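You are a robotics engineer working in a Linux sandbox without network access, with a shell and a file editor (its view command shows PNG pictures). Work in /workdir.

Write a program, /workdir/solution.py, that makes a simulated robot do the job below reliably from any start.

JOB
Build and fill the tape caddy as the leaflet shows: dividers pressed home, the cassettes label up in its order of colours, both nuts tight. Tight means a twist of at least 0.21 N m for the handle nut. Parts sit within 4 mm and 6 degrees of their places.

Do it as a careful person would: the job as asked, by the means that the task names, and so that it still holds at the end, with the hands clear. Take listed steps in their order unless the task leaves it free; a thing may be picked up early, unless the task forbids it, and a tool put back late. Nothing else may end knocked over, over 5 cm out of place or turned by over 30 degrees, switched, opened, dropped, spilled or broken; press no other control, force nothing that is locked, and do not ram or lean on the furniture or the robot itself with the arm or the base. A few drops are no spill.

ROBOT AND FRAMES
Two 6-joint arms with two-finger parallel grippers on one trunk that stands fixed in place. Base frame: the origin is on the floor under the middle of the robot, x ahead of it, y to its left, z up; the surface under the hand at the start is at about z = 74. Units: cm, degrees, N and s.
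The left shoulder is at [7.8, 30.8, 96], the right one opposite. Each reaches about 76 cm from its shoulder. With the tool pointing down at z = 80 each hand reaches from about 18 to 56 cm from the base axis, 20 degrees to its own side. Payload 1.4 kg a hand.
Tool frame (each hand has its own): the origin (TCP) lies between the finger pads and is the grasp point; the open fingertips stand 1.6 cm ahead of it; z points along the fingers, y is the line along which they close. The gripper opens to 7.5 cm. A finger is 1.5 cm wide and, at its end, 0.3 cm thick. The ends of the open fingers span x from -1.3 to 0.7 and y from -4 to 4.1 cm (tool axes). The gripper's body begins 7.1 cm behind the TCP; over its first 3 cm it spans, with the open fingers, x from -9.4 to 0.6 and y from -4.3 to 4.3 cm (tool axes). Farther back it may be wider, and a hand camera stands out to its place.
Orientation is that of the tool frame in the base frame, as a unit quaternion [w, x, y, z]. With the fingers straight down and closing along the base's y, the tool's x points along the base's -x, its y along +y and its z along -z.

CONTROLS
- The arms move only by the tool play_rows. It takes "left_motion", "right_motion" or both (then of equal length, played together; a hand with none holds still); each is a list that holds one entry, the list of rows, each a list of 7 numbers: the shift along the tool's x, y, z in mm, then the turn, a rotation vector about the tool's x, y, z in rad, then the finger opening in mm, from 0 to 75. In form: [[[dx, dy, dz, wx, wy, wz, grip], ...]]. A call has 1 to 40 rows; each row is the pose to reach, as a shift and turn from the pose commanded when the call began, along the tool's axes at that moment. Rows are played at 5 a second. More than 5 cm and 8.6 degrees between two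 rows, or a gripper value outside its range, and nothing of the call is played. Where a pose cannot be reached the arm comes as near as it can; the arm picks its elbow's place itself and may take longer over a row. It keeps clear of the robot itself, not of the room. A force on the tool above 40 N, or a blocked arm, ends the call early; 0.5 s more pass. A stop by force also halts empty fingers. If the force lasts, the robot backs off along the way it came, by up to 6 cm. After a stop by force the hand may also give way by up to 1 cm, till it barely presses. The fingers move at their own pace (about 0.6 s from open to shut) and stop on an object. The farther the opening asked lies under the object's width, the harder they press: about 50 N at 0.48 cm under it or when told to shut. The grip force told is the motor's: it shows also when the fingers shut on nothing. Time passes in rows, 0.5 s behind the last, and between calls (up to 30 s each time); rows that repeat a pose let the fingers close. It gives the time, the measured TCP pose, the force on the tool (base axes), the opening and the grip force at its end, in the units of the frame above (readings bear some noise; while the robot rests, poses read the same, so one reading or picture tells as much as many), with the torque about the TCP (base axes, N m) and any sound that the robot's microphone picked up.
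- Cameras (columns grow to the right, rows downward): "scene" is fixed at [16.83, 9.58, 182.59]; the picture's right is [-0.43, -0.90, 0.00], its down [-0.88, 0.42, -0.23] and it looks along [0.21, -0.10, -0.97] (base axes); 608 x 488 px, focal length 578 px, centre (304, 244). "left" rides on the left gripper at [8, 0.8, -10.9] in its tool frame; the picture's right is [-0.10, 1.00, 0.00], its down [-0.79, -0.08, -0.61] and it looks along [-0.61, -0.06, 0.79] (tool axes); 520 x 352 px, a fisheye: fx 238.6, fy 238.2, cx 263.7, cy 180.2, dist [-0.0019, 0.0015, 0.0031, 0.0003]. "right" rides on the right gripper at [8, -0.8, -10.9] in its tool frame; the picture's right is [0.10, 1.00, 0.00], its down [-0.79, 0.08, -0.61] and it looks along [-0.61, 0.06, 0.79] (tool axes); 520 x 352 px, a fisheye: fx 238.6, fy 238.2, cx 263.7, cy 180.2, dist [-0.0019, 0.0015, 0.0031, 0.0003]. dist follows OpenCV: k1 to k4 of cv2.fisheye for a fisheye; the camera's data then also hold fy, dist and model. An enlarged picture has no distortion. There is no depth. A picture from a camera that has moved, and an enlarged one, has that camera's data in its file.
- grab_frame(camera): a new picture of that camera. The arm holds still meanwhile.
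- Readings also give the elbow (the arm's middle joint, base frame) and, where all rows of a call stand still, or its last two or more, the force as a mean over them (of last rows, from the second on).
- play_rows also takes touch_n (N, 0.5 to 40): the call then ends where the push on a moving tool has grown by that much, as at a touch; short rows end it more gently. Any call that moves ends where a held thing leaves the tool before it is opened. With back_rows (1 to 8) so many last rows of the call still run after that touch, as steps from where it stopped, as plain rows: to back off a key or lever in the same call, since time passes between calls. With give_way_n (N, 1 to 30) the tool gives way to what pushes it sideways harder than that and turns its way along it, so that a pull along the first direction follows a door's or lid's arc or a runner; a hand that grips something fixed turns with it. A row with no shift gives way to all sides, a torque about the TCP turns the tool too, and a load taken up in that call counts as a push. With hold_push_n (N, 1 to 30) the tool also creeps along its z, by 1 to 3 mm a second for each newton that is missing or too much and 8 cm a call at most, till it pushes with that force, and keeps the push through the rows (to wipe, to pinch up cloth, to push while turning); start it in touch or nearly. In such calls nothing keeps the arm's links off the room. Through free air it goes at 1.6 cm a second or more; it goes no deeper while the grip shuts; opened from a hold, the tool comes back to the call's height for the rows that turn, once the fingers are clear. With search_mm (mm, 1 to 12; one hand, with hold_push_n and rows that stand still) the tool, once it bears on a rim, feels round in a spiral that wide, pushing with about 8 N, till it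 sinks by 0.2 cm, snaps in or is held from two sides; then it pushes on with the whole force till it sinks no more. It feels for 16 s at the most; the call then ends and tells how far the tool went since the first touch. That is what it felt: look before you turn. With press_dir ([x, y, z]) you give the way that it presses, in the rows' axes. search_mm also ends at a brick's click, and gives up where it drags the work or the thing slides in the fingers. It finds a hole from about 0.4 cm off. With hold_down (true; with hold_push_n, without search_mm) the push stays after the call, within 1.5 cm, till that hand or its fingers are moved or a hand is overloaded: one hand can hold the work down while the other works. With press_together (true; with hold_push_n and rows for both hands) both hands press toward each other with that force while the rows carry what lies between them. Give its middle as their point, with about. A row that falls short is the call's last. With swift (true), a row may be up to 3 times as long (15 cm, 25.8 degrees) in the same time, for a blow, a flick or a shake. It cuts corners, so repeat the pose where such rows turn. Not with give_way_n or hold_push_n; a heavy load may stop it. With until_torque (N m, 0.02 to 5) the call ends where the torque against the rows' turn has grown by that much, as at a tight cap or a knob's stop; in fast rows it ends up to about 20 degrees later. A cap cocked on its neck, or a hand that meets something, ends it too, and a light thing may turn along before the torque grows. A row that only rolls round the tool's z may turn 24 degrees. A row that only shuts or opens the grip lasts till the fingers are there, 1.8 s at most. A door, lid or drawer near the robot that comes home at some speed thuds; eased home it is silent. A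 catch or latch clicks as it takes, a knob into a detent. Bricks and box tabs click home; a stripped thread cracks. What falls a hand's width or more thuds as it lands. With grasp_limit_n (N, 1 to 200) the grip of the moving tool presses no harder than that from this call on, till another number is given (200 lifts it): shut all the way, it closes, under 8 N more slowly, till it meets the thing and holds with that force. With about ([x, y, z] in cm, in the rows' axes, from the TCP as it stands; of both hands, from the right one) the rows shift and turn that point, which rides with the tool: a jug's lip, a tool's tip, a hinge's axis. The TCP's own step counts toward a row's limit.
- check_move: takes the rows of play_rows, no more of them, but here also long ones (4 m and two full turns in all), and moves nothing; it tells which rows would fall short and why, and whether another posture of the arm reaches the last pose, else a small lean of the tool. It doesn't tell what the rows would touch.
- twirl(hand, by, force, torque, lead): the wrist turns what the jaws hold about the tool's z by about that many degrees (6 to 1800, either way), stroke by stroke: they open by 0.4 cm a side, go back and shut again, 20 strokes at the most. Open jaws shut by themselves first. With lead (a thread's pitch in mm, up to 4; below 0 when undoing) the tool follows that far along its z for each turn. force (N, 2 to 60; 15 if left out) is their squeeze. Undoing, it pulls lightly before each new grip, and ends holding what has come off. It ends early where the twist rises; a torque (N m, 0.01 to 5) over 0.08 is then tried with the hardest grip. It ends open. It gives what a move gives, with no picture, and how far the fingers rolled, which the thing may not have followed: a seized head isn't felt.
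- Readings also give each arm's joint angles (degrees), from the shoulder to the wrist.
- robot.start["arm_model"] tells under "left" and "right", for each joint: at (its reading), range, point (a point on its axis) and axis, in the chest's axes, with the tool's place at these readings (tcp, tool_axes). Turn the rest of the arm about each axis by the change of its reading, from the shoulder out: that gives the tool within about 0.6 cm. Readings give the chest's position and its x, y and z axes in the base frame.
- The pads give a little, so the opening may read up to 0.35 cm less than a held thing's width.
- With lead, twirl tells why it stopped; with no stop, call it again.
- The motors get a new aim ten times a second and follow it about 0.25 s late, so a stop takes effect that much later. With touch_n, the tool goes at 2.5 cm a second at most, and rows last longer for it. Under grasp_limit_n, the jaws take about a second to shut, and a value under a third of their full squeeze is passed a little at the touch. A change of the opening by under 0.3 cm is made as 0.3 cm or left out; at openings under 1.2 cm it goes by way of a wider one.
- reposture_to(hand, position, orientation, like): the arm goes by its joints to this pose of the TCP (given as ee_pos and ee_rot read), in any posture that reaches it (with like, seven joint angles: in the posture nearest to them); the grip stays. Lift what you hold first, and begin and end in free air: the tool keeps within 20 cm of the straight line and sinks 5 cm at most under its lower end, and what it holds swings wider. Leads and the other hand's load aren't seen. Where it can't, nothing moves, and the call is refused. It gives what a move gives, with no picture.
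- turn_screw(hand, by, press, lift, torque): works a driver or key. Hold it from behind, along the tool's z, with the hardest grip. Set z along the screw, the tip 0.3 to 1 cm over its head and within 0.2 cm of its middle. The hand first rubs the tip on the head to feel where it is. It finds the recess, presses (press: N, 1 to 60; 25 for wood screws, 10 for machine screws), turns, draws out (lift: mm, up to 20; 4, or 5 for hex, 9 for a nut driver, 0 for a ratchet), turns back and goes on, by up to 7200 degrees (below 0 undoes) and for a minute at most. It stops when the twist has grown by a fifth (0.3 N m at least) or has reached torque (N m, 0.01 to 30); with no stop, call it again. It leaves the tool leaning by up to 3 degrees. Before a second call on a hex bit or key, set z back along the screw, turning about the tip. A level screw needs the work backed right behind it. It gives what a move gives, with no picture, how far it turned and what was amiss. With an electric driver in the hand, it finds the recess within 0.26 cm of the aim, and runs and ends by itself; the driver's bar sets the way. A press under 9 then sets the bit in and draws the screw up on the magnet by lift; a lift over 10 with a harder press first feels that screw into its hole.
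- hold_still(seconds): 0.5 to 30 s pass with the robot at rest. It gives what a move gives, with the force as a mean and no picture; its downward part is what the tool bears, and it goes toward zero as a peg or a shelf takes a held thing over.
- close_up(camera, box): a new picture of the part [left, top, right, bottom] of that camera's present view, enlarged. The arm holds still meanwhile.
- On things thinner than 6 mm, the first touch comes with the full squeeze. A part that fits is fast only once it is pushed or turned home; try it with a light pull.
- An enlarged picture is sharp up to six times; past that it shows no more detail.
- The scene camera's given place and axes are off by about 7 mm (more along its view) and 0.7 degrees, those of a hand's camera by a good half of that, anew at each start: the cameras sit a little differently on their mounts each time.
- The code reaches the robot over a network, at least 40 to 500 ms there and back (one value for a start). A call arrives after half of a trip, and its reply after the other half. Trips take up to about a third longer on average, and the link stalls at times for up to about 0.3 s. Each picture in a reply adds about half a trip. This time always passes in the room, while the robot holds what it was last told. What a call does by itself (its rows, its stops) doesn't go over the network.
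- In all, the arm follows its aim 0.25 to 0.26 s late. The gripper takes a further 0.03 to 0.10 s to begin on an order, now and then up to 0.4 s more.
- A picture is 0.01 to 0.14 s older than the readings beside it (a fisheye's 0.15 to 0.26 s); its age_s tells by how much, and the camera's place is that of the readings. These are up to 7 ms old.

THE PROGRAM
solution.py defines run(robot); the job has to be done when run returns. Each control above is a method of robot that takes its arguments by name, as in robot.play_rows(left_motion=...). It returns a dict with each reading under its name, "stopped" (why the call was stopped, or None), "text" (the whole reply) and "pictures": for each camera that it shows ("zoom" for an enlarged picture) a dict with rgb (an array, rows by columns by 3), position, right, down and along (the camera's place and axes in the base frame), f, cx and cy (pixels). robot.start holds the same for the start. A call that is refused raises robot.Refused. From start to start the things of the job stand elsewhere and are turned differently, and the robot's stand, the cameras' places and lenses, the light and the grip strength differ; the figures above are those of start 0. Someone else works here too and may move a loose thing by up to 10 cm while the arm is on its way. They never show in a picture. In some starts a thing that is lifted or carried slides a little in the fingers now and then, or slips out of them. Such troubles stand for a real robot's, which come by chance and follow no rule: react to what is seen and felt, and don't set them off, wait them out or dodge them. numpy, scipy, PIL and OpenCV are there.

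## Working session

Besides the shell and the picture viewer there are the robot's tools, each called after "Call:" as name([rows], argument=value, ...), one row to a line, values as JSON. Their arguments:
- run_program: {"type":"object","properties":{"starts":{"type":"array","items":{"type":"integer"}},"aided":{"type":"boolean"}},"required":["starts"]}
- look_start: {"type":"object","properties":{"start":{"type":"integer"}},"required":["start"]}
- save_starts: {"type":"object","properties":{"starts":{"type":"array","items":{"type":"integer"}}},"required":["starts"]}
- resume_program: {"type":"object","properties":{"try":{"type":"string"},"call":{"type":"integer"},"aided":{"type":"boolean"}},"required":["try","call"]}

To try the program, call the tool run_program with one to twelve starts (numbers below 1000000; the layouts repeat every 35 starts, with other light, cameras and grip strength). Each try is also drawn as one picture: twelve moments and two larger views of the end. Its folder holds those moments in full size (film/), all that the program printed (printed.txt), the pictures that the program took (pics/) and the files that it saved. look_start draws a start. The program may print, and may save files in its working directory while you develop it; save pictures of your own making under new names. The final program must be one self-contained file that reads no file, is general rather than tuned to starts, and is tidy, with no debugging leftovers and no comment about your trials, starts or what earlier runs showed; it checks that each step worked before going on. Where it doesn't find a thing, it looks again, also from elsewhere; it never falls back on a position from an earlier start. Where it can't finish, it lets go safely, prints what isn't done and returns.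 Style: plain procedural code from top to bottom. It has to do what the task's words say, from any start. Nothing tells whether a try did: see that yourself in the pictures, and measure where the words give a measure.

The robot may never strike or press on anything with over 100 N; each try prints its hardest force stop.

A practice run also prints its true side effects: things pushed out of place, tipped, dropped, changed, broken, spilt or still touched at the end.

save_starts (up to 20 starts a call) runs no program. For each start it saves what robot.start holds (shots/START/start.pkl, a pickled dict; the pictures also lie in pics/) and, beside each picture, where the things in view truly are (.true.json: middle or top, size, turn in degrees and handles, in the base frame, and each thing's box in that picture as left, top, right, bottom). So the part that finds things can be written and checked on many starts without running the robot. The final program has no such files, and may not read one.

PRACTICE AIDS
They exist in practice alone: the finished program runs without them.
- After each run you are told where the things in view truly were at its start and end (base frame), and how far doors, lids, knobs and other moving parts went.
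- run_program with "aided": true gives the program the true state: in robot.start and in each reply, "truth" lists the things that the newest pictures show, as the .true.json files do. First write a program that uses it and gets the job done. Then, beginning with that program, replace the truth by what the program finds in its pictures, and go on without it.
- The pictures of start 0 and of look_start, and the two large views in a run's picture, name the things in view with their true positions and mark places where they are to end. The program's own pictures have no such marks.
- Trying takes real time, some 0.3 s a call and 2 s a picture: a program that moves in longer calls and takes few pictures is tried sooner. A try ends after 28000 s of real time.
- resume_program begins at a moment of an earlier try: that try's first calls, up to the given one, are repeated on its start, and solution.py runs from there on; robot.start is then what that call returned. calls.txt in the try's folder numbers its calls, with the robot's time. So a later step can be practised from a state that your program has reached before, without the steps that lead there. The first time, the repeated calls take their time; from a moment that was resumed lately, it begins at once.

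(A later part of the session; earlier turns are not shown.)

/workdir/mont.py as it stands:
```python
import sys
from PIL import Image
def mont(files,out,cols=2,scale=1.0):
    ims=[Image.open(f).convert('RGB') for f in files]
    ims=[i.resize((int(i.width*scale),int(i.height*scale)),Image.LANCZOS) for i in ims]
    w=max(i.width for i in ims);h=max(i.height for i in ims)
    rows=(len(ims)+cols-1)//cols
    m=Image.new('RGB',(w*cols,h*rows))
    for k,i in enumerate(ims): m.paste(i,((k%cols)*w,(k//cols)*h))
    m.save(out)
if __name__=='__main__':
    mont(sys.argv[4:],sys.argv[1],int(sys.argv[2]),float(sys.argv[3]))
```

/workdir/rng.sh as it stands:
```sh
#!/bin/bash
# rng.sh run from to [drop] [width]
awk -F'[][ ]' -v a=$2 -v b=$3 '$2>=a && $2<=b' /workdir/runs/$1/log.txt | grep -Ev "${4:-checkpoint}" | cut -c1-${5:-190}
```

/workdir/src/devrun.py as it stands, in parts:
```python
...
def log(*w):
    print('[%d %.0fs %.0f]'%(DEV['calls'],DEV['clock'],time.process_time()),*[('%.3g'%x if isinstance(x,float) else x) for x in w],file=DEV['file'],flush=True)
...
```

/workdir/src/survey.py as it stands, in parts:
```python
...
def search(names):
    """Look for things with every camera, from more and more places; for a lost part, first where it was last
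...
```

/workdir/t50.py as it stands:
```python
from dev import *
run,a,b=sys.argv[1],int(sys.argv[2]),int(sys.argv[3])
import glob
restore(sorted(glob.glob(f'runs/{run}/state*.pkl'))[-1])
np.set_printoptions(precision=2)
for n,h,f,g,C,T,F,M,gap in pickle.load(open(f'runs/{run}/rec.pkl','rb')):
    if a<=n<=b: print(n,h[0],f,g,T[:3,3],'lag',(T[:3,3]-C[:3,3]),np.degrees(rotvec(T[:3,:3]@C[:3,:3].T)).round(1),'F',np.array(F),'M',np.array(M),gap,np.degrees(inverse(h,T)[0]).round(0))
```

```bash
cd /workdir && ./rng.sh 039_start74 896 932 "checkpoint|track scene [^b]|NO ROUTE|PLAN|COST|SETBACK" 150 | head -50; python t50.py 039_start74 898 932 | cut -c1-170;  ./rng.sh 039_start81 206 238 "checkpoint|track scene [^b]|track . [^d]" 150 | head -50
```

```text
[896 1324s 82] settled 2 0.15 [ 2.1 -4.2 -0.6]
[898 1326s 82] track left base share 0.87 23 surprise 10.5 [-0.03  0.04 -0.09  0.   -0.22  0.3 ] 
[899 1326s 82] track left base share 0.882 17 surprise 0.355 [-0.    0.01  0.   -0.   -0.02  0.02] 
[899 1326s 82] track left divider 4 share 0.875 32 surprise 11.8 [-0.1  -0.01  0.05  0.18  0.04 -0.28] 
[899 1326s 82] track left purple share 0.823 96 surprise 0.22 [ 0.    0.    0.    0.06  0.02 -0.02] 
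[899 1326s 83] sighted left doubt 0.034 [ 0.05  0.24  4.94 -0.08 -0.04  0.01]
[900 1326s 83] track scene base share 0.93 43 surprise 0.596 [ 0.01 -0.    0.01 -0.04  0.   -0.04] 
[901 1326s 83] track scene base share 0.833 60 surprise 1.54 [ 0.    0.02 -0.01 -0.07  0.02 -0.02] 
[901 1326s 83] sighted scene doubt 0.940 [ 0.12  0.95  1.8  19.81  2.21  3.46]
[903 1332s 83] track right base share 0.938 48 surprise 2.61 [-0.05 -0.09 -0.09 -0.29  0.17 -0.08] 
[904 1332s 83] track right base share 0.842 38 surprise 3.7 [ 0.02 -0.01  0.04  0.21 -0.03  0.03] 
[904 1332s 83] track right divider 3 share 0.862 58 surprise 1.96 [ 0.   -0.01  0.   -0.26 -0.05  0.08] 
[904 1332s 83] track right purple share 0.221 149 surprise 2.68 [ 0.04 -0.42  0.51 -1.53 -0.16  0.36] 
[904 1332s 83] sighted right doubt 0.940 [ 0.12  0.93  1.83 19.81  2.25  3.34]
[906 1338s 83] play_rows ODD {'heard': 'pop'}
[906 1338s 83] settled 2 3.85 [ 5.5 -4.6 13.2]
[906 1338s 83] ASIDE [-2.99 -1.17]
[906 1338s 83] BLOCKED purple 1.8
[908 1342s 84] track left purple share 0.122 181 surprise 8.19 [ 0.11 -1.16  1.93 -6.07 -0.43  1.1 ] 
[909 1342s 84] track left base share 0.667 447 surprise 317 [-1.75 -0.49 -0.24 -0.5   1.3   0.03] WIDE
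[910 1342s 84] track scene base share 0.734 447 surprise 519 [-1.11 -0.35 -0.02  0.09  0.04  0.2 ] WIDE
[910 1342s 85] SHIFTED base
[912 1347s 85] track left purple share 0.39 159 surprise 6.3 [-0.06  0.57 -1.59  1.74  0.13 -0.4 ] 
[913 1347s 100] RELOCATE base scene [0.75 0.75 0.75 0.75 0.75 0.75 0.75 0.75 0.75 0.75 0.75 0.75]
[915 1369s 107] track left purple share 0.356 160 surprise 6.39 [-0.06  0.65 -1.62  3.05  0.18 -0.48] 
[916 1369s 114] track left purple share 0.369 157 surprise 6.19 [-0.06  0.66 -1.64  2.96  0.18 -0.53] 
[917 1369s 121] track left purple share 0.366 161 surprise 6.19 [-0.06  0.64 -1.61  3.1   0.16 -0.5 ] 
[918 1369s 127] track left purple share 0.348 164 surprise 5.18 [-0.08  0.87 -1.56  4.73  0.3  -0.75] 
[919 1369s 134] track left purple share 0.36 164 surprise 5.12 [-0.09  0.88 -1.54  4.69  0.29 -0.8 ] 
[920 1369s 141] track left purple share 0.355 166 surprise 5.33 [-0.08  0.74 -1.48  2.62  0.16 -0.66] 
[921 1369s 147] track left purple share 0.358 165 surprise 5.15 [-0.08  0.86 -1.57  4.3   0.27 -0.85] 
[922 1369s 153] track left purple share 0.357 168 surprise 5.75 [-0.08  0.79 -1.51  2.51  0.21 -0.75] 
[923 1369s 160] track left purple share 0.345 165 surprise 5.34 [-0.06  0.66 -1.58  2.95  0.18 -0.5 ] 
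[923 1369s 160] FAILED purple
[924 1369s 167] track left purple share 0.335 167 surprise 5.14 [-0.08  0.78 -1.52  3.1   0.24 -0.62] 
[925 1369s 175] track left purple share 0.353 170 surprise 5.46 [-0.07  0.75 -1.45  4.19  0.09 -0.42] 
[925 1369s 175] LEFT ['purple']
[926 1369s 183] track left purple share 0.347 167 surprise 6.08 [-0.07  0.76 -1.45  4.43  0.08 -0.31] 
[927 1369s 191] track left purple share 0.329 167 surprise 5.73 [-0.07  0.79 -1.47  4.31  0.17 -0.35] 
902 r go watch [ 52.35 -16.11  88.86] lag [-0.02  0.06  0.27] [-0.3 -0.4  0. ] F [-0.8 -0.4 -0.1] M [-0.04  0.01  0.02] 7.48 [-4. 66. 62. 69. 17. 68.]
905 l nudge settle [56.44  1.54 87.61] lag [ 3.22 -2.5   1.31] [-7.  -9.7  1.8] F [ 5.4 -4.1  4.8] M [-0.22 -0.35 -0.05] 1.68 [ 37.  72.  20.  68. 130.  61.]
906 l nudge settle [56.1   1.93 86.93] lag [ 6.06 -4.28  2.29] [-11.6 -19.1   4.4] F [ 5.5 -4.6 13.2] M [-0.48 -0.59  0.01] 1.74 [ 37.  75.  14.  73. 130.  61.]
907 l sink pass_gate [54.62  2.39 87.58] lag [ 4.25 -3.87  0.79] [-11.1 -13.1   3.6] F [ 3.3 -3.7  4.1] M [-0.43 -0.54  0.07] 1.84 [ 37.  69.  23.  72. 127.  60.]
911 l rise fit [54.72  2.44 87.15] lag [ 4.28 -3.09  2.19] [ -7.9 -13.5   2.2] F [ 2.67 -3.78 14.83] M [-0.39 -0.28 -0.02] 1.84 [ 37.  74.  15.  77. 129.  63.]
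914 r go park [ 21.79 -40.83  99.53] lag [ 0.38 -0.05  0.03] [ 0.  -0.3 -0. ] F [ 1.8 -0.6  1.2] M [ 0.    0.01 -0.03] 7.48 [-35. -15. 114.  74.  90.   0.]
928 l relax let_go [55.22  1.88 87.33] lag [ 0.6  -0.68  0.28] [-1.8 -2.2  0.9] F [-0.1  0.7 -1.2] M [-0.05 -0.11  0.03] 1.68 [ 37.  72.  19.  73. 129.  64.]
929 l relax let_go [55.17  1.8  87.3 ] lag [-0.05 -0.08 -0.03] [-0.3 -0.1 -0.2] F [ 2.1 -2.   0.6] M [-0.05 -0.03 -0.01] 1.66 [ 37.  70.  23.  70. 129.  64.]
930 l set_grip let_go [55.14  1.82 87.75] lag [-0.08 -0.06  0.42] [-0.5 -0.4 -0.1] F [-0.22  0.24  0.  ] M [ 0.   -0.01 -0.02] 2.68 [ 37.  69.  24.  70. 129.  64.]
931 l rise let_go [55.2   1.71 88.41] lag [ 0.06 -0.12  0.35] [-0.2 -0.2 -0.1] F [-1.38  1.    0.42] M [0. 0. 0.] 2.68 [ 37.  72.  17.  74. 129.  64.]
932 l go park [21.44 41.12 99.53] lag [0.03 0.33 0.03] [ 0.3  0.2 -0.1] F [ 0.4  0.4 -0.6] M [0.   0.01 0.01] 2.68 [-35. -16. 114.  74.  90.  -1.]
[206 324s 32] FITTED divider 1 1 [ 0.09 -0.06  0.02 -0.02  0.01  0.  ]
[206 324s 32] DONE divider 1
[207 324s 32] track scene base share 0.83 88 surprise 4.04 [-0.01  0.03  0.01 -0.02  0.01 -0.17] 
[207 324s 35] COST 6.97
[207 324s 35] PLAN divider 4 0 [('right', 3.8, [37.5, 3.0, 74.7]), ('left', 6.0, [37.5, 3.0, 75.9]), ('left', 1.4, [50.6, 15.7, 77.9])]
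[209 331s 35] track scene base share 0.87 108 surprise 0.709 [-0.    0.01 -0.    0.    0.01 -0.11] 
[209 331s 35] track scene bottle share 0.958 24 surprise 0.53 [-0.08 -0.05 -0.06 -0.05  0.04  0.01] 
[210 331s 35] track right divider 4 share 1 26 surprise 2.67 [ 0.01  0.15 -0.16 -0.18  0.16 -0.05] 
[210 331s 35] track right bottle share 0.792 24 surprise 4.37 [ 0.08  0.05  0.08  0.07  0.02 -0.21] 
[210 331s 35] track right upright 2 share 1 37 surprise 1.41 [ 0.01  0.01 -0.05  0.07 -0.04 -0.15] 
[210 331s 35] holes upright 2 1 0.783 [0.98 1.02] False True 1.35
[212 334s 35] track right divider 4 share 0.876 89 surprise 3.18 [ 0.08  0.04 -0.06 -0.24 -0.01  0.08] 
[212 334s 35] settled 0 0.0753 [-4.1 -1.1  0.1]
[218 341s 35] track right divider 4 share 0.846 143 surprise 6.94 [-0.03 -0.09  0.1  -0.11 -0.01  0.05] 
[219 342s 35] settled 1 0.143 [3.1 1.2 2.8]
[220 344s 35] gripped divider 4 3.72 3.8
[222 346s 36] track right divider 4 share 0.731 93 surprise 2.23 [-0.08 -0.04  0.02 -0.37  0.01  0.13] 
[224 351s 36] track scene base share 0.86 107 surprise 0.337 [-0.01  0.   -0.   -0.   -0.01 -0.07] 
[226 354s 36] track right divider 4 share 0.691 94 surprise 70.2 [-0.18 -0.01 -0.   -0.09  0.02 -4.78] WIDE
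[226 354s 36] not workable
[226 354s 38] COST inf
[226 354s 38] PLAN divider 4 0 []
[226 354s 38] COST inf
[226 354s 38] ASIDE PLAN divider 4 []
[226 354s 39] COST inf
[226 354s 39] ASIDE PLAN divider 4 []
[226 354s 41] COST inf
[226 354s 41] ASIDE PLAN divider 4 []
[226 354s 43] COST inf
[226 354s 43] ASIDE PLAN divider 4 []
[226 354s 43] FAILED divider 4
[226 354s 43] COST inf
[226 354s 43] ASIDE PLAN divider 4 []
[226 354s 44] COST inf
[226 354s 44] ASIDE PLAN divider 4 []
[226 354s 46] COST inf
[226 354s 46] ASIDE PLAN divider 4 []
[226 354s 48] COST inf
[226 354s 48] ASIDE PLAN divider 4 []
[226 354s 48] LEFT ['divider 2', 'divider 3', 'divider 4', 'divider 5', 'divider 6']
[226 354s 48] COST inf
[226 354s 48] ASIDE PLAN divider 4 []
[226 354s 49] COST inf
[226 354s 49] ASIDE PLAN divider 4 []
[226 354s 50] COST inf
[226 354s 50] ASIDE PLAN divider 4 []
[226 354s 53] COST inf
[226 354s 53] ASIDE PLAN divider 4 []
```

```bash
cd /workdir/runs/039_start74; ls o08[89]* o09[01]* | tr '\n' ' '; python ../../mont.py ../../v/m.jpg 3 0.9 $(ls o089[2-9]* o090* o091[0-3]* | tail -9)
```

```text
o0880.jpg o0884.jpg o0888.jpg o0890.jpg o0892.jpg o0893.jpg o0894.jpg o0898.jpg o0899.jpg o0900.jpg o0901.jpg o0903.jpg o0904.jpg o0908.jpg o0909.jpg o0910.jpg o0912.jpg o0913.jpg o0915.jpg o0916.jpg o0917.jpg o0918.jpg o0919.jpg 
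```

```bash
cd /workdir/runs/039_start74; grep -E "^\[901 " log.txt | cut -c1-150; python ../../mont.py ../../v/m.jpg 3 0.9 o0899.jpg o0901.jpg o0904.jpg o0908.jpg ../039_start81/o0222.jpg ../039_start81/o0226.jpg
```

```text
[901 1326s 83] track scene base share 0.833 60 surprise 1.54 [ 0.    0.02 -0.01 -0.07  0.02 -0.02] 
[901 1326s 83] track scene divider 3 share 0.677 31 surprise 1.53 [-0.02  0.02  0.02 -0.05 -0.1   0.12] 
[901 1326s 83] track scene purple share 0.692 26 surprise 1.38e+04 [ 0.09  0.64 -3.06 19.87  2.3   3.46] WIDE
[901 1326s 83] sighted scene doubt 0.940 [ 0.12  0.95  1.8  19.81  2.21  3.46]
```

View /workdir/v/m.jpg

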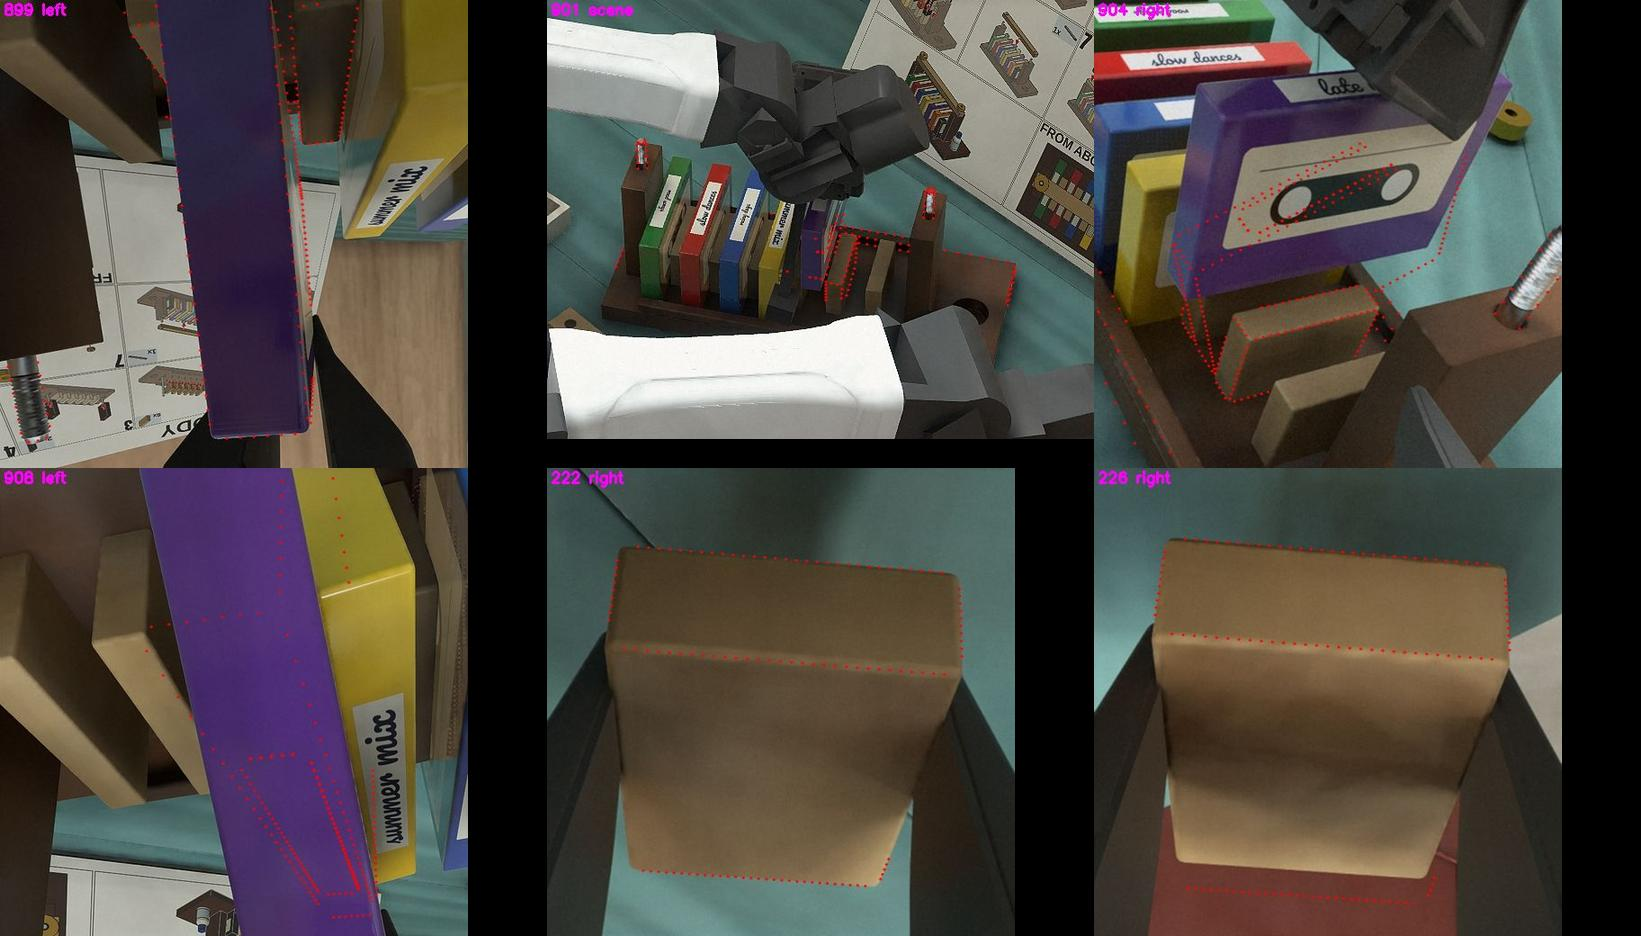

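```bash
cd /workdir && grep -l "'pop'" runs/0[23]*/log.txt; cat > t93.py <<'EOF'
import glob,re
for f in sorted(glob.glob('runs/03[1-9]_*/log.txt')):
    held=None; L=open(f).read().split('\n')
    for i,l in enumerate(L):
        m=re.search(r'gripped (.+) [\d.]+ [\d.]+$',l)
        if m: held=m[1]; own=[re.search(r'track (left|right) '+held,k) for k in L[i-6:i]]; own=[o[1] for o in own if o]; own=own[-1] if own else '?'
        if re.search(r'\] (FITTED|put |LOST)',l): held=None
        if held and held!='base' and 'WIDE' in l and ' '+held+' share' in l:
            cam=l.split()[4]; nxt=[k for k in L[i+1:i+25] if ' '+held+' share' in k and 'scene' not in k][:1]
            print(f[5:16],l.split()[0],'OWN' if cam==own else cam.upper()[:3],re.sub(r' +',' ',l[l.index(held):-5]).replace('share ','').replace('surprise ',''),'->',[re.search(r'share (\S+)',k)[1]+'W'*('WIDE' in k) for k in nxt])
EOF
python t93.py | sort -k3,3 | cut -c1-125
```

```text
runs/039_start74/log.txt
031_start36 [437 LEF divider 1 0.739 69 33.4 [ 0. -0.07 -0.11 -0.22 -1.56 0.41] -> []
031_start39 [577 LEF divider 5 0.629 35 382 [ 0.01 -0.12 -0.02 6.32 -0.12 -0.09] -> ['0.613W']
031_start39 [601 LEF divider 5 0.875 32 2.36e+03 [-0.02 -0.04 -0.51 11.88 -0.05 -0.03] -> []
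031_start54 [134 LEF divider 5 0.638 47 2.24e+03 [ 0.05 0.46 -0.43 15.65 0.15 -0.72] -> []
031_start54 [1540 LEF bottle 0.838 37 5.02 [-0.01 -0.06 -0.01 -0.59 0.34 -0.01] -> ['1']
035_start39 [316 LEF divider 5 0.653 72 18.1 [ 0.04 0.05 0.12 -0.59 -0.3 0.16] -> []
035_start45 [588 LEF divider 6 0.813 75 31.8 [ 0. 0.3 0.16 -4.66 0.25 -0.03] -> []
036_start37 [1465 LEF handle 0.91 100 347 [-0.54 0.08 0.2 0.1 -0.28 0.2 ] -> ['0.877']
036_start37 [324 LEF divider 5 0.84 75 74.2 [ 0.12 0.11 -0.93 -0.32 -0.54 -0.36] -> []
036_start41 [203 LEF divider 4 0.833 84 4.72e+03 [ 0.16 -0.53 -1.97 -0.06 -2.2 -0.37] -> []
036_start41 [395 LEF divider 3 0.673 49 59.2 [-0.01 0.14 0.16 -3.55 0.1 0.18] -> ['0.827W']
036_start41 [494 LEF divider 3 0.731 67 338 [0.01 0.15 0.12 4.6 0.35 0.29] -> ['0.925']
036_start44 [1619 LEF bottle 0.879 33 29.4 [-0.01 0.03 0.07 1.48 -0.67 0.01] -> ['1']
036_start46 [1643 LEF bottle 0.974 39 28 [ 0.03 0.05 -0.07 1.69 -0.77 0. ] -> ['0.951']
036_start47 [513 LEF divider 2 0.831 59 19 [-0.07 0.03 -0.04 0.61 0.55 0.7 ] -> []
036_start50 [136 LEF divider 6 0.965 57 36 [ 0. 0.26 -0.05 -0.65 0.25 0.13] -> []
036_start52 [1660 LEF bottle 0.628 43 47.6 [ 0.24 -0.05 0.01 -0.22 1.36 -0.01] -> ['1']
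037_start37 [1583 LEF handle 0.706 102 357 [-0.51 0.06 0.19 -0.08 -0.41 0.41] -> ['0.954']
037_start37 [2173 LEF bottle 0.812 32 17.7 [-0.09 0.01 0.11 -0.02 0.28 0. ] -> ['1']
039_start72 [1948 LEF bottle 0.871 31 20.8 [-0.05 0. 0.08 -0.04 1.61 0. ] -> ['0.971']
039_start72 [651 LEF divider 5 0.625 48 50.9 [ 0. 0.04 0.24 2.42 -0.43 -0.12] -> []
039_start74 [335 LEF divider 1 0.641 64 49.8 [-0. -0. -0.16 -1.34 -0.03 -0.25] -> []
039_start74 [412 LEF divider 5 0.907 43 11.8 [ 0.02 -0.01 -0.07 -0.22 0.04 0.01] -> []
039_start74 [496 LEF divider 4 0.672 58 1.86e+03 [-0.01 0.12 -0.53 11.07 -0.29 -0.06] -> []
039_start74 [541 LEF upright 1 0.926 54 124 [ 0.01 0.25 -0.32 -2.99 0.24 -0.02] -> []
039_start75 [1840 LEF bottle 0.81 42 93.2 [ 0.08 -0.06 -0.05 -0.58 3.83 -0.01] -> ['0.964']
031_start36 [1064 OWN purple 0.655 110 356 [ 0.05 0.25 -0.21 -1.17 -0.32 -0.41] -> ['0.857W']
031_start36 [771 OWN green 0.806 108 943 [ 0.07 0.35 -0.37 -2.82 -0.31 -0.56] -> ['0.828W']
031_start36 [965 OWN yellow 0.608 102 612 [ 0.01 0.33 0.16 -0.33 -0.15 0.08] -> ['0.849W']
031_start39 [469 OWN divider 4 0.911 56 27 [ 0.1 0.02 -0. -0.08 0.06 -4.1 ] -> ['0.952']
031_start39 [572 OWN divider 5 0.792 24 1.8e+03 [ 0. 0.08 0.51 -11.96 -0.19 0.01] -> ['0.629W']
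031_start39 [594 OWN divider 5 0.613 31 91.7 [ 0. 0.14 -0.01 -6.62 -0.01 0.02] -> ['0.72']
031_start40 [1113 OWN orange 0.767 116 77.4 [ 0.02 0.15 0.28 -1.13 -0.24 -0.2 ] -> ['0.717']
031_start40 [1194 OWN black 0.685 89 2.37e+03 [ 0.08 0.13 0.4 3.18 -0.54 -0.66] -> ['0.925']
031_start40 [542 OWN divider 2 0.874 87 88.3 [ 0.35 -0. -0.29 -0.03 -1.57 0.13] -> ['0.805']
031_start40 [659 OWN upright 2 0.946 74 52.7 [ 0.02 0.13 -0.32 2.99 -0.15 0.03] -> ['0.951']
031_start40 [803 OWN green 0.813 107 61.2 [-0.06 -0.11 0.08 0.05 -0. 0.54] -> ['0.701']
031_start43 [1139 OWN orange 0.791 110 392 [-0.04 0.23 0.07 4.34 0.21 -0.6 ] -> ['0.734W']
031_start43 [1177 OWN black 0.811 106 1.46e+03 [ 0.02 2.26 -3.53 19.48 0.19 0.14] -> ['0.614']
031_start43 [1183 OWN black 0.689 122 236 [-0.01 0.03 0.2 -1.42 -0.01 -0.03] -> ['0.605']
031_start43 [1207 OWN black 0.839 56 41.4 [-0.08 0.12 0.19 -0.22 0.65 -0.24] -> ['0.886W']
031_start43 [1796 OWN bottle 0.929 84 7.56 [ 0.06 -0. 0.05 0.3 -1.86 0. ] -> ['0.631']
031_start43 [666 OWN upright 1 0.94 84 99 [ 0. -0.45 -0.03 0.61 -0.29 0.11] -> ['0.967']
031_start43 [759 OWN green 0.695 82 26.2 [ 0.01 0.08 0.27 -3.58 0.11 0.1 ] -> ['0.638']
031_start43 [782 OWN green 0.722 54 35 [ 0.03 -0.08 0.12 -1.13 0.08 0.39] -> ['0.982W']
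031_start54 [1003 OWN black 0.76 96 138 [ 0.03 0.05 -0.68 -4.71 -0.17 -0.12] -> ['0.76']
031_start54 [123 OWN divider 5 0.797 59 1.07e+03 [ 0.01 -0.34 0.56 -16.17 -0.21 0.97] -> ['0.514']
031_start54 [172 OWN divider 2 0.989 88 38.1 [ 0.03 0.49 0. -0.02 0.06 0.31] -> ['1']
031_start54 [843 OWN yellow 0.908 141 64.9 [ 0.02 -0.17 -0.28 -3.55 -0.28 0.07] -> ['0.881']
034_start36 [62 OWN nut 2 0.826 69 15.6 [-0.53 0.03 0.23 -0.32 0.13 0.08] -> ['0.928']
035_start35 [1052 OWN orange 0.606 142 35 [ 0.01 0.17 -0.2 2.18 -0.26 -0.09] -> ['0.565']
035_start35 [283 OWN divider 1 0.927 82 210 [-0.1 0.02 -0.61 0.47 0.68 0.03] -> ['0.854']
035_start35 [506 OWN divider 3 1 75 71.2 [ 0.05 0. -0.36 0.02 0.32 -0.04] -> ['0.944']
035_start36 [1367 OWN handle 0.765 51 53.3 [-0.46 -0.01 -0.13 -0.09 0.31 -0.24] -> ['0.761']
035_start36 [317 OWN divider 4 0.957 94 42.5 [ 0.11 -0.01 0.52 -0.16 -0.97 -0.26] -> ['0.786']
035_start36 [347 OWN divider 4 0.779 77 168 [-0.81 -0. -0.06 0.09 2.38 -0.18] -> ['0.876W']
035_start39 [1151 OWN black 0.717 99 678 [-0. -0.34 -0.29 1.6 -0.04 -0.17] -> ['0.725']
035_start39 [1483 OWN nut 1 0.918 73 25.4 [ 0.08 -0. -0.02 0.1 3.38 -0.04] -> ['0.914']
035_start39 [419 OWN divider 2 0.964 56 31.4 [ 0.12 0.03 -0. -0.02 0.03 -4.36] -> ['0.947']
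035_start45 [251 OWN divider 1 0.926 68 108 [-0.01 -0.08 -0.6 1.81 0.01 0.34] -> ['0.945']
035_start45 [583 OWN divider 6 0.913 46 53.1 [ 0.01 -0.23 -0.23 5. -0. 0.03] -> ['0.813W']
035_start53 [1218 OWN black 0.694 98 85.6 [-0.02 -0.17 -0.5 2.13 0.17 -0.09] -> ['0.8']
035_start53 [1576 OWN nut 1 0.921 76 68.1 [ 0.08 -0.01 -0.39 0.07 1.3 -0.03] -> ['0.95']
035_start53 [666 OWN upright 2 1 120 34.2 [-0.03 -0. -0.27 0.06 1.43 -0.08] -> ['1']
036_start37 [1127 OWN blue 0.877 146 91.9 [ 0.02 0.27 -0.27 4.63 -0.2 0.21] -> ['0.875']
036_start37 [160 OWN bottle 0.688 80 12 [ 0.08 -0. 0.04 -0.1 -2.26 -0. ] -> ['0.779']
036_start37 [186 OWN bottle 0.861 79 20.7 [ 0.18 -0.04 0.17 0.36 -1.66 0.06] -> ['0.912']
036_start37 [659 OWN upright 1 0.971 35 77.7 [-0.47 0. -0.26 -0.15 -2.62 -0.06] -> ['1']
036_start37 [691 OWN divider 4 1 98 58.2 [ 0.31 -0.08 -0.01 0.07 -0.01 1.75] -> ['0.988']
036_start38 [1014 OWN black 0.967 122 25.4 [-0. -0.14 -0.22 -2.65 0.09 0.02] -> ['0.989']
036_start38 [318 OWN divider 3 0.789 95 45 [ 0.27 0. -0. 0.03 2.44 0.11] -> ['0.989']
036_start38 [672 OWN green 0.947 38 904 [ 0.01 0.22 -0.28 -2.5 0.03 -0.07] -> ['0.833']
036_start38 [94 OWN divider 6 0.817 71 12.8 [ 0.21 -0. 0.02 0.02 -0.67 -0.06] -> ['0.944']
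036_start38 [958 OWN orange 0.816 103 2.13e+03 [ 0.01 0.32 0.2 -5.02 0.07 0.15] -> ['0.843']
036_start38 [972 OWN orange 0.788 132 271 [-0.04 -0.44 0.49 -4.95 0.29 -0.64] -> ['0.69']
036_start41 [390 OWN divider 3 0.651 63 446 [ 0.01 0.12 -0.11 8.87 0.13 0.2 ] -> ['0.673W']
036_start41 [398 OWN divider 3 0.827 75 87.3 [ 0. -0. 0.01 6.45 -0.12 -0.15] -> ['0.849']
036_start41 [415 OWN divider 3 0.72 82 97.4 [-0. 0.04 -0.04 6.65 -0. -0.06] -> ['0.686']
036_start41 [577 OWN divider 3 0.755 49 1.09e+03 [ -0.09 -0.3 0.81 -15.97 1.71 0.02] -> ['0.686W']
036_start41 [600 OWN divider 3 0.694 85 496 [ -0.07 -0.97 0.57 -16.26 1.32 -1.28] -> ['0.75']
036_start41 [613 OWN divider 3 0.651 83 1.01e+03 [ -0.05 -1.21 0.78 -16.32 0.35 -1.27] -> ['0.744']
036_start41 [624 OWN divider 3 0.646 65 133 [-0.03 -0.32 -0.2 -8.56 0.89 0.82] -> ['0.783W']
036_start41 [629 OWN divider 3 0.783 46 1.08e+03 [ 0.21 1.66 -0.16 2.4 -5.09 -0.72] -> ['0.707']
036_start41 [654 OWN divider 3 0.759 79 73.6 [ 0.01 -0.46 0.04 -6.2 -0.06 0.01] -> ['0.662']
036_start41 [713 OWN divider 3 0.661 59 236 [-0.01 -0.2 0.08 -2.7 0.28 -0.19] -> ['0.667W']
036_start41 [724 OWN divider 3 0.667 54 176 [ 0. -0.28 0.52 3.54 -0.26 -0.28] -> ['0.607W']
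036_start41 [767 OWN divider 3 0.894 104 42.4 [-0. -0.28 -0.04 -6.89 -0.08 0.12] -> ['0.865']
036_start41 [819 OWN divider 3 0.86 100 28.5 [ 0.01 -0.29 -0.06 1.8 -0.22 0.17] -> ['0.81']
036_start41 [850 OWN divider 3 0.603 116 64.5 [-0. -0.17 0.03 -6.29 0.1 -0.16] -> ['0.971']
036_start41 [878 OWN divider 3 0.881 59 31.7 [ 0.01 0.24 0. 0.17 -0.01 1.43] -> ['0.962']
036_start41 [952 OWN divider 3 0.69 58 1.22e+03 [ 0.06 0.44 0.64 18.17 -2.37 -0.63] -> ['0.667']
036_start41 [972 OWN divider 3 0.732 41 392 [ 0.04 0.26 0.33 5.75 -2.03 0.1 ] -> ['0.0323']
036_start42 [1571 OWN bottle 0.885 26 34.7 [-0.24 0. 0.14 -0.55 2.45 0. ] -> ['0.957']
036_start44 [892 OWN blue 0.883 154 40.9 [ 0.02 -0.03 0.11 -0.14 -0.59 -1.75] -> ['0.877']
036_start46 [1211 OWN nut 1 0.9 70 17 [ 0.08 -0. 0.08 0.35 1.9 -0.04] -> ['0.946']
036_start46 [536 OWN divider 2 0.891 55 21.1 [ 0.1 -0.02 0. -0.02 0.01 3.59] -> ['0.927']
036_start48 [1010 OWN orange 0.782 78 1.66e+03 [ 0. -0.42 0.96 3.51 0.59 -0.17] -> ['0.92W']
036_start48 [988 OWN orange 0.854 41 3.79e+03 [ 0.03 -0.31 3.56 -2.57 1.04 0.29] -> ['0.615']
036_start49 [217 OWN divider 3 0.827 81 20.7 [-0. 0.18 0.17 0.99 -0.04 0.6 ] -> ['0.865']
036_start49 [440 OWN divider 4 0.733 60 34.3 [ 0.05 0.05 -0.04 -0.85 -0.57 -0.66] -> ['0.483']
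036_start49 [851 OWN red 0.796 113 1.56e+03 [ 0.01 -0.24 0.28 3.2 0.12 0.15] -> ['0.954W']
036_start50 [1115 OWN black 0.948 115 58 [-0.02 0.03 -0.34 3.83 0.12 -0.02] -> ['0.967']
036_start50 [127 OWN divider 6 0.955 67 49.1 [ 0.01 -0.25 0.07 0.89 -0.04 0.31] -> ['0.545']
036_start50 [1431 OWN nut 1 0.928 69 48.8 [0.13 0.02 0.11 0.82 3.51 0.09] -> ['0.929']
036_start50 [325 OWN divider 5 0.856 104 34 [ 0.11 -0.03 0.24 -0.64 -1.07 0.05] -> ['1']
036_start50 [380 OWN divider 5 0.833 72 311 [ 0.01 -0.19 -0.67 -7.69 -0.07 -0.31] -> ['0.842']
036_start50 [503 OWN divider 2 0.915 94 29.1 [ 0.13 -0.04 0.21 0.17 -1.21 -0.24] -> ['1']
036_start50 [61 OWN divider 6 0.92 88 8.37 [ 0.12 0.17 -0.02 -0.02 -0. 0.83] -> ['0.778']
036_start50 [772 OWN red 0.957 138 131 [-0.02 -0.04 -0.54 2.46 0.22 -0.03] -> ['0.949']
036_start50 [93 OWN divider 6 0.947 75 24.2 [ 0.1 0.03 -0. -0. -0.02 3.31] -> ['0.953']
036_start51 [1038 OWN orange 0.745 102 5.04e+03 [-0.02 -0.32 0.6 2.1 -0.07 0.09] -> ['0.857']
036_start51 [249 OWN divider 4 1 95 61.1 [ 0.19 -0.4 -0. 0.15 -0.01 -0.49] -> ['1']
036_start51 [595 OWN upright 1 1 38 134 [-0.02 -0. -0.52 -0.03 -1.18 -0.01] -> ['0.962']
036_start51 [88 OWN divider 2 1 76 68 [ 0.2 0.24 -0.04 -0.61 -0.04 -2.28] -> ['1']
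036_start52 [127 OWN divider 6 0.957 70 93.9 [ 0.42 0. -0.07 0.07 6.13 0.09] -> ['1']
036_start52 [157 OWN divider 6 0.729 107 37.5 [-0.06 -0. 0.08 -0.22 -5.02 0.37] -> ['0.989']
036_start52 [1645 OWN bottle 0.873 79 1.08e+03 [-0.34 0. -2.46 0.46 1.52 0. ] -> ['0.808']
036_start52 [228 OWN divider 5 1 79 107 [ 0.09 0. -0.44 0.07 0.19 -0.05] -> ['1']
036_start52 [411 OWN divider 3 0.855 76 17.5 [ 0.15 -0.02 0.03 -0.12 -2.5 -0.14] -> ['0.772']
036_start52 [773 OWN red 0.931 144 46.1 [-0.01 0. -0.31 -0.06 0.06 -0. ] -> ['0.937']
036_start52 [839 OWN blue 0.932 148 49.7 [-0. -0.06 -0.39 -1.04 0.18 -0.03] -> ['0.939']
036_start52 [97 OWN divider 6 0.989 89 8.86 [ 0.07 0.06 -0.05 0.04 1.92 0.15] -> ['0.98']
038_start41 [434 OWN divider 3 0.695 59 223 [-0.02 0.48 -0.59 12.7 1.21 0.54] -> ['0.548']
039_start70 [1487 OWN nut 1 0.981 53 31.8 [-0.06 -0. 0.06 0.02 4.66 -0.02] -> ['0.981']
039_start71 [446 OWN divider 3 0.829 35 193 [ 0. -0.01 0.27 7.2 -0.1 -0.12] -> ['0.75']
039_start71 [680 OWN divider 4 0.805 41 1.79e+03 [ 0.01 -0.07 0.49 -21.81 -0.63 0.57] -> ['0.714']
039_start71 [99 OWN handle 0.972 36 11.7 [ 0.1 -0. 0.22 0.01 0.11 0.05] -> ['1']
039_start72 [640 OWN divider 5 0.893 75 9.64 [-0. -0.02 -0.09 -2.03 -0.08 0.2 ] -> ['0.824']
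039_start72 [79 OWN bottle 0.855 76 9.03 [ 0.11 -0.04 0.03 -0.1 -2.05 0.02] -> ['0.697']
039_start73 [1099 OWN black 0.957 117 75.9 [-0. -0.2 -0.38 -4.62 0.07 0.06] -> ['0.924']
039_start73 [340 OWN divider 1 0.899 79 44.8 [-0.01 0.01 -0.29 0.21 0.78 0. ] -> ['0.967']
039_start73 [585 OWN upright 2 0.824 74 335 [-0.02 -1.19 -0.13 -4.5 0.15 0.27] -> ['0.915']
039_start73 [608 OWN upright 2 0.976 41 4.22e+03 [ 0.02 -0.3 -3.03 -4.56 -0.7 0.5 ] -> ['1']
039_start73 [64 OWN divider 6 0.981 108 59.4 [ 0.23 -0. 0.05 0.12 3.46 -0.02] -> ['0.979']
039_start73 [88 OWN divider 6 1 101 96.1 [ 0.65 -0.01 -0.08 0.18 -2.76 -0.02] -> ['0.817W']
039_start73 [93 OWN divider 6 0.817 104 18.2 [ 0.27 0.03 -0.01 0.08 -0.15 0.65] -> ['0.967']
039_start74 [330 OWN divider 1 0.846 65 11.4 [-0. 0.01 0.11 1.61 -0.13 0.18] -> ['0.641W']
039_start74 [373 OWN divider 5 0.964 56 29.8 [ 0.11 0.03 0. -0.06 0.03 -4.29] -> ['0.929']
039_start74 [477 OWN divider 4 0.786 28 633 [ 0.01 0.02 0.58 -13.32 -0.46 0.05] -> ['0.069']
039_start74 [70 OWN divider 6 1 94 36.8 [ 0.25 0.06 -0. 0.11 -0.06 -0.86] -> ['1']
039_start75 [1825 OWN bottle 0.878 82 16.9 [ 0.05 0.01 0.13 0.18 -3.19 0.01] -> ['0.947']
039_start75 [191 OWN divider 6 0.745 55 18.9 [0.03 0.17 0.04 0.17 0.08 0.18] -> []
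039_start75 [260 OWN divider 3 0.987 75 1.5 [ 0.04 0.05 0. 0.02 0.03 -0.5 ] -> ['1']
039_start75 [429 OWN divider 2 1 69 18.3 [ 0.11 -0.24 -0. 0.05 -0. 1.35] -> ['0.986']
039_start75 [576 OWN bottle 0.877 65 36.6 [ 0.1 -0.02 0.4 0.08 -0.31 -0.04] -> ['0.881']
039_start75 [604 OWN upright 2 0.986 72 1.72e+03 [-0. 1.2 -2.27 -0.2 0.32 0.23] -> ['0.977']
039_start75 [698 OWN upright 1 0.926 68 226 [-0.02 0.51 -0.56 7.14 0.13 -0.1 ] -> ['0.836']
039_start75 [76 OWN divider 4 1 58 44.3 [ 0.36 -0.06 0. 0.01 -0.02 2.24] -> ['1']
039_start75 [815 OWN red 0.951 142 39.4 [ 0. -0.08 -0.27 -1.94 0.02 0.15] -> ['0.975']
039_start75 [924 OWN blue 0.866 142 88.5 [0. 0.23 0.1 4.75 0.04 0.24] -> ['0.835']
039_start76 [373 OWN divider 5 0.883 77 31.3 [ 0.1 -0. -0.03 -0.02 -2.89 0.01] -> ['0.782']
039_start76 [904 OWN orange 0.769 104 5.56e+03 [-0.03 -0.6 0.58 -9.43 0.86 -0.2 ] -> ['0.962W']
039_start76 [920 OWN orange 0.758 95 2.07e+03 [-0.03 -0.61 0.78 -3.59 0.6 -0.63] -> ['0.917W']
039_start77 [625 OWN green 0.806 129 8.64 [ 0.01 0.17 0.01 0.1 -0.2 0.1 ] -> ['0.797']
039_start77 [645 OWN green 0.685 92 169 [ 0.02 0.24 0.07 1.28 -0.36 -0.21] -> ['0.891W']
039_start80 [425 OWN divider 6 0.829 76 259 [-0.35 -0.01 0. -0.16 0.14 12.76] -> ['0.915']
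039_start80 [90 OWN divider 1 0.857 70 19.6 [ 0.08 -0. -0.01 0.03 3.68 0.08] -> ['1']
039_start81 [226 OWN divider 4 0.691 94 70.2 [-0.18 -0.01 -0. -0.09 0.02 -4.78] -> []
039_start82 [192 OWN divider 4 0.984 61 22.7 [-0.18 0.02 0. -0.03 0.02 -2.26] -> ['0.99']
039_start82 [326 OWN divider 5 0.905 63 15.2 [ 0. 0.19 0.13 0.58 0.04 -0.48] -> ['0.875']
031_start36 [1069 RIG purple 0.857 84 104 [-0.08 -0.24 0.21 1.18 0.25 0.56] -> ['0.891']
031_start36 [776 RIG green 0.828 93 524 [-0.09 -0.39 0.32 3.45 0.05 0.37] -> ['0.839']
031_start36 [970 RIG yellow 0.849 126 26.6 [-0.11 0.14 -0.42 0.22 0.48 0.41] -> ['0.449']
031_start40 [1040 RIG purple 0.768 95 43.1 [-0.02 -0.05 0.41 -0.2 -0.02 -0.56] -> ['0.623']
031_start40 [971 RIG yellow 0.885 104 47.6 [-0.03 0.06 -0.53 -0.49 -0.09 0.07] -> ['0.837']
031_start43 [1105 RIG orange 0.839 93 121 [-0.1 0.16 -0.32 5.54 0.05 -0.39] -> ['0.563']
031_start43 [1144 RIG orange 0.734 79 40.7 [ 0.05 0.3 -0.04 1.33 -0.3 0. ] -> ['0.808']
031_start43 [1192 RIG black 0.885 122 1.08e+03 [-0.05 -0.14 -0.64 5.72 0.06 -0.23] -> ['0.839W']
031_start43 [1212 RIG black 0.886 105 262 [ 0.02 0.58 -0.74 8.07 -0.12 0.21] -> ['0.718']
031_start43 [768 RIG green 0.912 125 297 [ 0.01 -0.03 -0.3 3.22 -0.06 -0.02] -> ['0.722W']
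031_start43 [787 RIG green 0.982 56 22.4 [-0. -0.03 -0.29 2.33 0.12 -0.23] -> ['0.902']
035_start35 [1480 RIG nut 1 0.96 25 18.2 [-0.03 0.01 0.02 -0.08 -3.04 0. ] -> ['0.88']
035_start35 [673 RIG upright 1 0.988 81 94.4 [ 0.03 0.08 -0.51 -0.82 -0.09 -0.2 ] -> ['0.797']
035_start39 [782 RIG red 0.814 102 89.4 [ 0.14 0.06 0.16 -0.17 -1.97 -0.2 ] -> ['0.857']
035_start53 [1257 RIG black 0.785 65 227 [ 0.07 0.32 0.01 1.99 -0.13 0.27] -> ['0.516']
036_start37 [1063 RIG red 0.865 96 139 [-0. 0.11 -0.15 2.12 -0.06 -0.14] -> ['0.813']
036_start37 [1148 RIG blue 0.917 108 45.2 [ 0.04 0.07 -0.18 -0.1 0.09 0.25] -> ['0.858']
036_start38 [979 RIG orange 0.867 45 1.47e+03 [-0. 0.55 -0.4 6.38 -0.15 0.27] -> ['0.907']
036_start41 [570 RIG divider 3 0.667 51 18.9 [ 0. -0.14 0.15 -0.72 0.03 0.04] -> ['0.38']
036_start41 [582 RIG divider 3 0.686 70 2.04e+03 [ 0.04 0.6 -0.71 16.04 0.02 0.27] -> ['0.451']
036_start41 [607 RIG divider 3 0.734 79 452 [ 0.02 1.02 -0.29 12.63 -0.18 0.67] -> ['0.651W']
036_start41 [644 RIG divider 3 0.635 63 25.5 [-0.01 0.34 0.03 0.05 0.28 0.03] -> ['0.474']
036_start41 [663 RIG divider 3 0.667 51 41.6 [-0.06 -0.1 -0.13 -3.05 1.69 0.06] -> ['0.98']
036_start41 [718 RIG divider 3 0.667 45 22.6 [-0.01 0.04 0.02 -2.13 0.42 -0.01] -> ['0.36']
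036_start41 [729 RIG divider 3 0.607 56 527 [-0.03 0.41 -0.47 -7.73 0.37 0. ] -> ['0.402']
036_start41 [816 RIG divider 3 0.826 46 79.5 [-0.15 0.21 -0.03 -4.16 0.54 0.06] -> ['0.86W']
036_start41 [836 RIG divider 3 0.714 49 1.11e+03 [-0.01 -0.11 -0.28 -9.03 0.18 0.02] -> ['0.576']
036_start41 [946 RIG divider 3 0.646 65 85.7 [-0.03 0.08 0.4 -0.89 -0.12 -0.27] -> ['0.69W']
036_start44 [1142 RIG black 0.875 112 207 [-0.2 -0.11 0.19 0.95 3.47 0.07] -> ['0.667']
036_start48 [1015 RIG orange 0.92 50 1.24e+03 [ 0.11 0.33 -1. -3.23 -0.59 0.52] -> ['0.902']
036_start48 [722 RIG red 0.935 93 68 [ 0.05 0.11 -0.26 1.18 0.15 0.02] -> ['0.851']
036_start48 [848 RIG yellow 0.913 127 121 [ 0.04 0.16 -0.37 0.74 -0.48 -0.1 ] -> ['0.88']
036_start48 [981 RIG orange 0.879 91 45.6 [ 0.07 0. -0.33 1.44 -0.24 0.07] -> ['0.854W']
036_start48 [995 RIG orange 0.786 70 9.55e+03 [-0.06 0.42 -3.28 3.66 -1.05 -0.55] -> ['0.782W']
036_start49 [1021 RIG yellow 0.757 70 24.2 [ 0.01 0.09 0.45 -0.7 -0.07 0.44] -> ['0.835']
036_start49 [856 RIG red 0.954 65 351 [ 0.05 0.22 -0.34 -3.35 0.24 0.26] -> ['0.579']
036_start50 [1126 RIG black 0.942 104 54.8 [ 0.08 0.25 -0.15 0.02 0.24 0.3 ] -> ['0.582']
036_start50 [810 RIG red 0.938 80 305 [ 0.05 0.25 -0.1 2.63 -0.33 0.19] -> ['0.879']
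037_start37 [1442 RIG orange 0.948 77 82.3 [ 0.05 -0.26 0.54 0.17 -0.01 0.16] -> ['0.737']
039_start70 [1504 RIG nut 1 0.886 35 32 [ 0.1 0.05 -0.36 0.17 -0.53 -0. ] -> ['0.892']
039_start71 [457 RIG divider 3 0.674 46 869 [-0.01 0.04 -0.29 -7.54 -0.12 0.08] -> []
039_start75 [1002 RIG yellow 0.922 103 105 [-0.09 -0. -0.06 0.18 1.76 -0.39] -> ['0.723']
039_start75 [1216 RIG black 0.896 48 34.7 [-0.12 0.23 -0.11 0.63 0.36 0.7 ] -> ['0.808']
039_start76 [909 RIG orange 0.962 53 2.08e+03 [-0.01 0.66 -0.52 9.58 -0.06 0.1 ] -> ['0.568']
039_start76 [925 RIG orange 0.917 60 853 [ 0.04 0.59 -0.75 3.03 -0.24 0.11] -> ['0.744']
039_start77 [650 RIG green 0.891 110 57.2 [ 0.04 -0.12 -0.1 -1.07 0.46 0.37] -> ['0.969']
039_start77 [817 RIG yellow 0.843 121 25 [ 0.1 -0.04 0.01 -1.03 -0.97 -0.05] -> ['0.867']
039_start78 [1733 RIG bottle 0.941 34 12.2 [-0.06 0.07 0. 0.78 0.46 0. ] -> ['1']
039_start80 [366 RIG divider 5 0.783 46 36.9 [ 0. -0.05 -0.1 -0.93 -1.29 -0.03] -> ['0.684']
039_start80 [387 RIG divider 5 0.672 61 33.9 [-0.01 -0.01 -0.1 -1.25 -0.14 0.1 ] -> []
039_start80 [938 RIG yellow 0.681 91 109 [-0.04 -0.18 -0.18 -2.51 0.2 -0.2 ] -> ['0.827']
031_start36 [967 SCE yellow 1 26 72.1 [ 0.02 -0.49 0.16 0.32 -0.26 -0.12] -> ['0.849W']
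031_start40 [1037 SCE purple 0.656 61 347 [-0.05 -0.05 -0.48 0.13 0.11 0.84] -> ['0.768W']
031_start40 [1098 SCE orange 0.833 24 207 [-0.03 -0.06 -0.27 0.1 0.08 0.15] -> ['0.94']
031_start40 [1196 SCE black 0.967 30 1.25e+03 [-0.06 -0.34 -0.55 -6.82 0.07 0.64] -> ['0.925']
031_start40 [967 SCE yellow 0.837 43 134 [-0.08 -0.09 0.43 0.67 -0.05 0.7 ] -> ['0.885W']
031_start54 [1012 SCE black 0.744 43 194 [ 0.01 -0.22 -0.1 -1.9 -0.09 0.03] -> ['0.859']
035_start36 [1375 SCE handle 0.976 41 595 [ 0.23 0.08 0.31 0.19 -3.55 0.39] -> ['0.974']
035_start39 [779 SCE red 0.886 35 139 [-0.07 0.02 -0.15 0.39 1.51 -0.12] -> ['0.814W']
036_start37 [1159 SCE blue 1 31 232 [ 0.01 0.21 -0.27 0.58 -0.12 0.03] -> ['0.895']
036_start37 [1400 SCE black 0.938 65 185 [ 0.08 0.04 -0.03 0.76 -1.9 -0.28] -> ['0.758']
036_start37 [321 SCE divider 5 0.952 21 96 [ 0.09 -0.27 0.83 -0.26 -0.36 -0.2 ] -> ['0.84W']
036_start38 [674 SCE green 0.975 40 126 [ 0.01 -0.29 0.34 2.06 -0.02 -0.14] -> ['0.833']
036_start38 [829 SCE yellow 0.962 52 309 [ 0.02 -0.19 -0.27 -2.23 -0.42 0.16] -> ['0.767']
036_start38 [960 SCE orange 0.786 28 616 [-0. -0.42 -0.34 1.4 -0.01 0.11] -> ['0.843']
036_start44 [1139 SCE black 0.853 34 404 [ 0.2 0.04 -0.23 -0.57 -3.22 -0.56] -> ['0.875W']
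036_start44 [879 SCE blue 0.905 21 5.82e+03 [-0.06 0.33 -0.2 12.04 1.24 1.81] -> ['0.8']
036_start46 [843 SCE blue 0.965 57 27.6 [ 0.02 0.01 0.15 -0.06 -0.66 0.33] -> ['0.925']
036_start48 [1062 SCE black 1 38 93.9 [ 0.02 0.32 0.07 0.17 -0.02 -0.03] -> ['0.874']
036_start48 [718 SCE red 0.947 76 298 [ 0.09 -0.13 0.2 -0.68 -0.92 0.26] -> ['0.935W']
036_start48 [845 SCE yellow 0.985 67 187 [ 0.03 -0.1 0.19 -0.48 -0.71 -0.15] -> ['0.913W']
036_start48 [930 SCE purple 0.977 44 100 [ 0.05 0.08 -0.06 -0.59 -0.98 -0.12] -> ['0.924']
036_start48 [977 SCE orange 0.911 45 145 [ 0.07 0.2 0. -0.98 -0.99 0.13] -> ['0.879W']
036_start49 [1018 SCE yellow 0.788 33 117 [-0.01 -0.01 -0.43 0.15 0.12 -0.14] -> ['0.757W']
036_start50 [780 SCE red 0.824 51 73.8 [ 0.04 0.21 0.22 0.06 -0.43 0.2 ] -> ['0.961']
036_start51 [1040 SCE orange 0.72 25 249 [ 0. 0.37 -0.32 -1.85 -0.04 0. ] -> ['0.857']
036_start51 [784 SCE red 0.979 47 118 [ 0.05 0.02 0.12 -1.17 -0.76 -0.07] -> ['0.965']
037_start37 [1243 SCE blue 0.97 33 72.3 [ 0. 0.1 -0.13 1.59 -0.03 0.01] -> ['0.867']
037_start37 [1331 SCE yellow 0.931 29 207 [-0.01 0.1 0.39 -1.67 0.14 0.02] -> ['0.851']
037_start37 [1439 SCE orange 0.667 45 697 [-0. 0.27 -0.52 -0.31 -0.06 0.02] -> ['0.948W']
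037_start37 [1514 SCE black 0.939 66 126 [ 0.04 0.07 -0.09 0.77 -1.41 -0.29] -> ['0.86']
039_start74 [901 SCE purple 0.692 26 1.38e+04 [ 0.09 0.64 -3.06 19.87 2.3 3.46] -> ['0.221']
039_start75 [1213 SCE black 0.923 26 121 [ 0.01 -0.25 0.01 -0.73 -0.13 0.01] -> ['0.896W']
039_start75 [980 SCE yellow 0.946 56 45.4 [ 0. -0.06 -0.11 0.22 -0.18 0.08] -> ['0.854']
039_start77 [691 SCE red 0.943 70 89.3 [ 0.06 0.14 0.19 -0.08 -0.62 0.17] -> ['0.863']
039_start77 [814 SCE yellow 0.915 59 115 [-0.04 0.11 -0.02 0.96 0.4 -0.05] -> ['0.843W']
039_start80 [1045 SCE orange 0.854 41 311 [ 0.06 0.15 0.05 1.95 -1.22 -0.75] -> ['0.822']
039_start80 [918 SCE yellow 0.971 34 253 [-0.04 0.04 0.15 1.67 0.75 -0.11] -> ['0.784']
```

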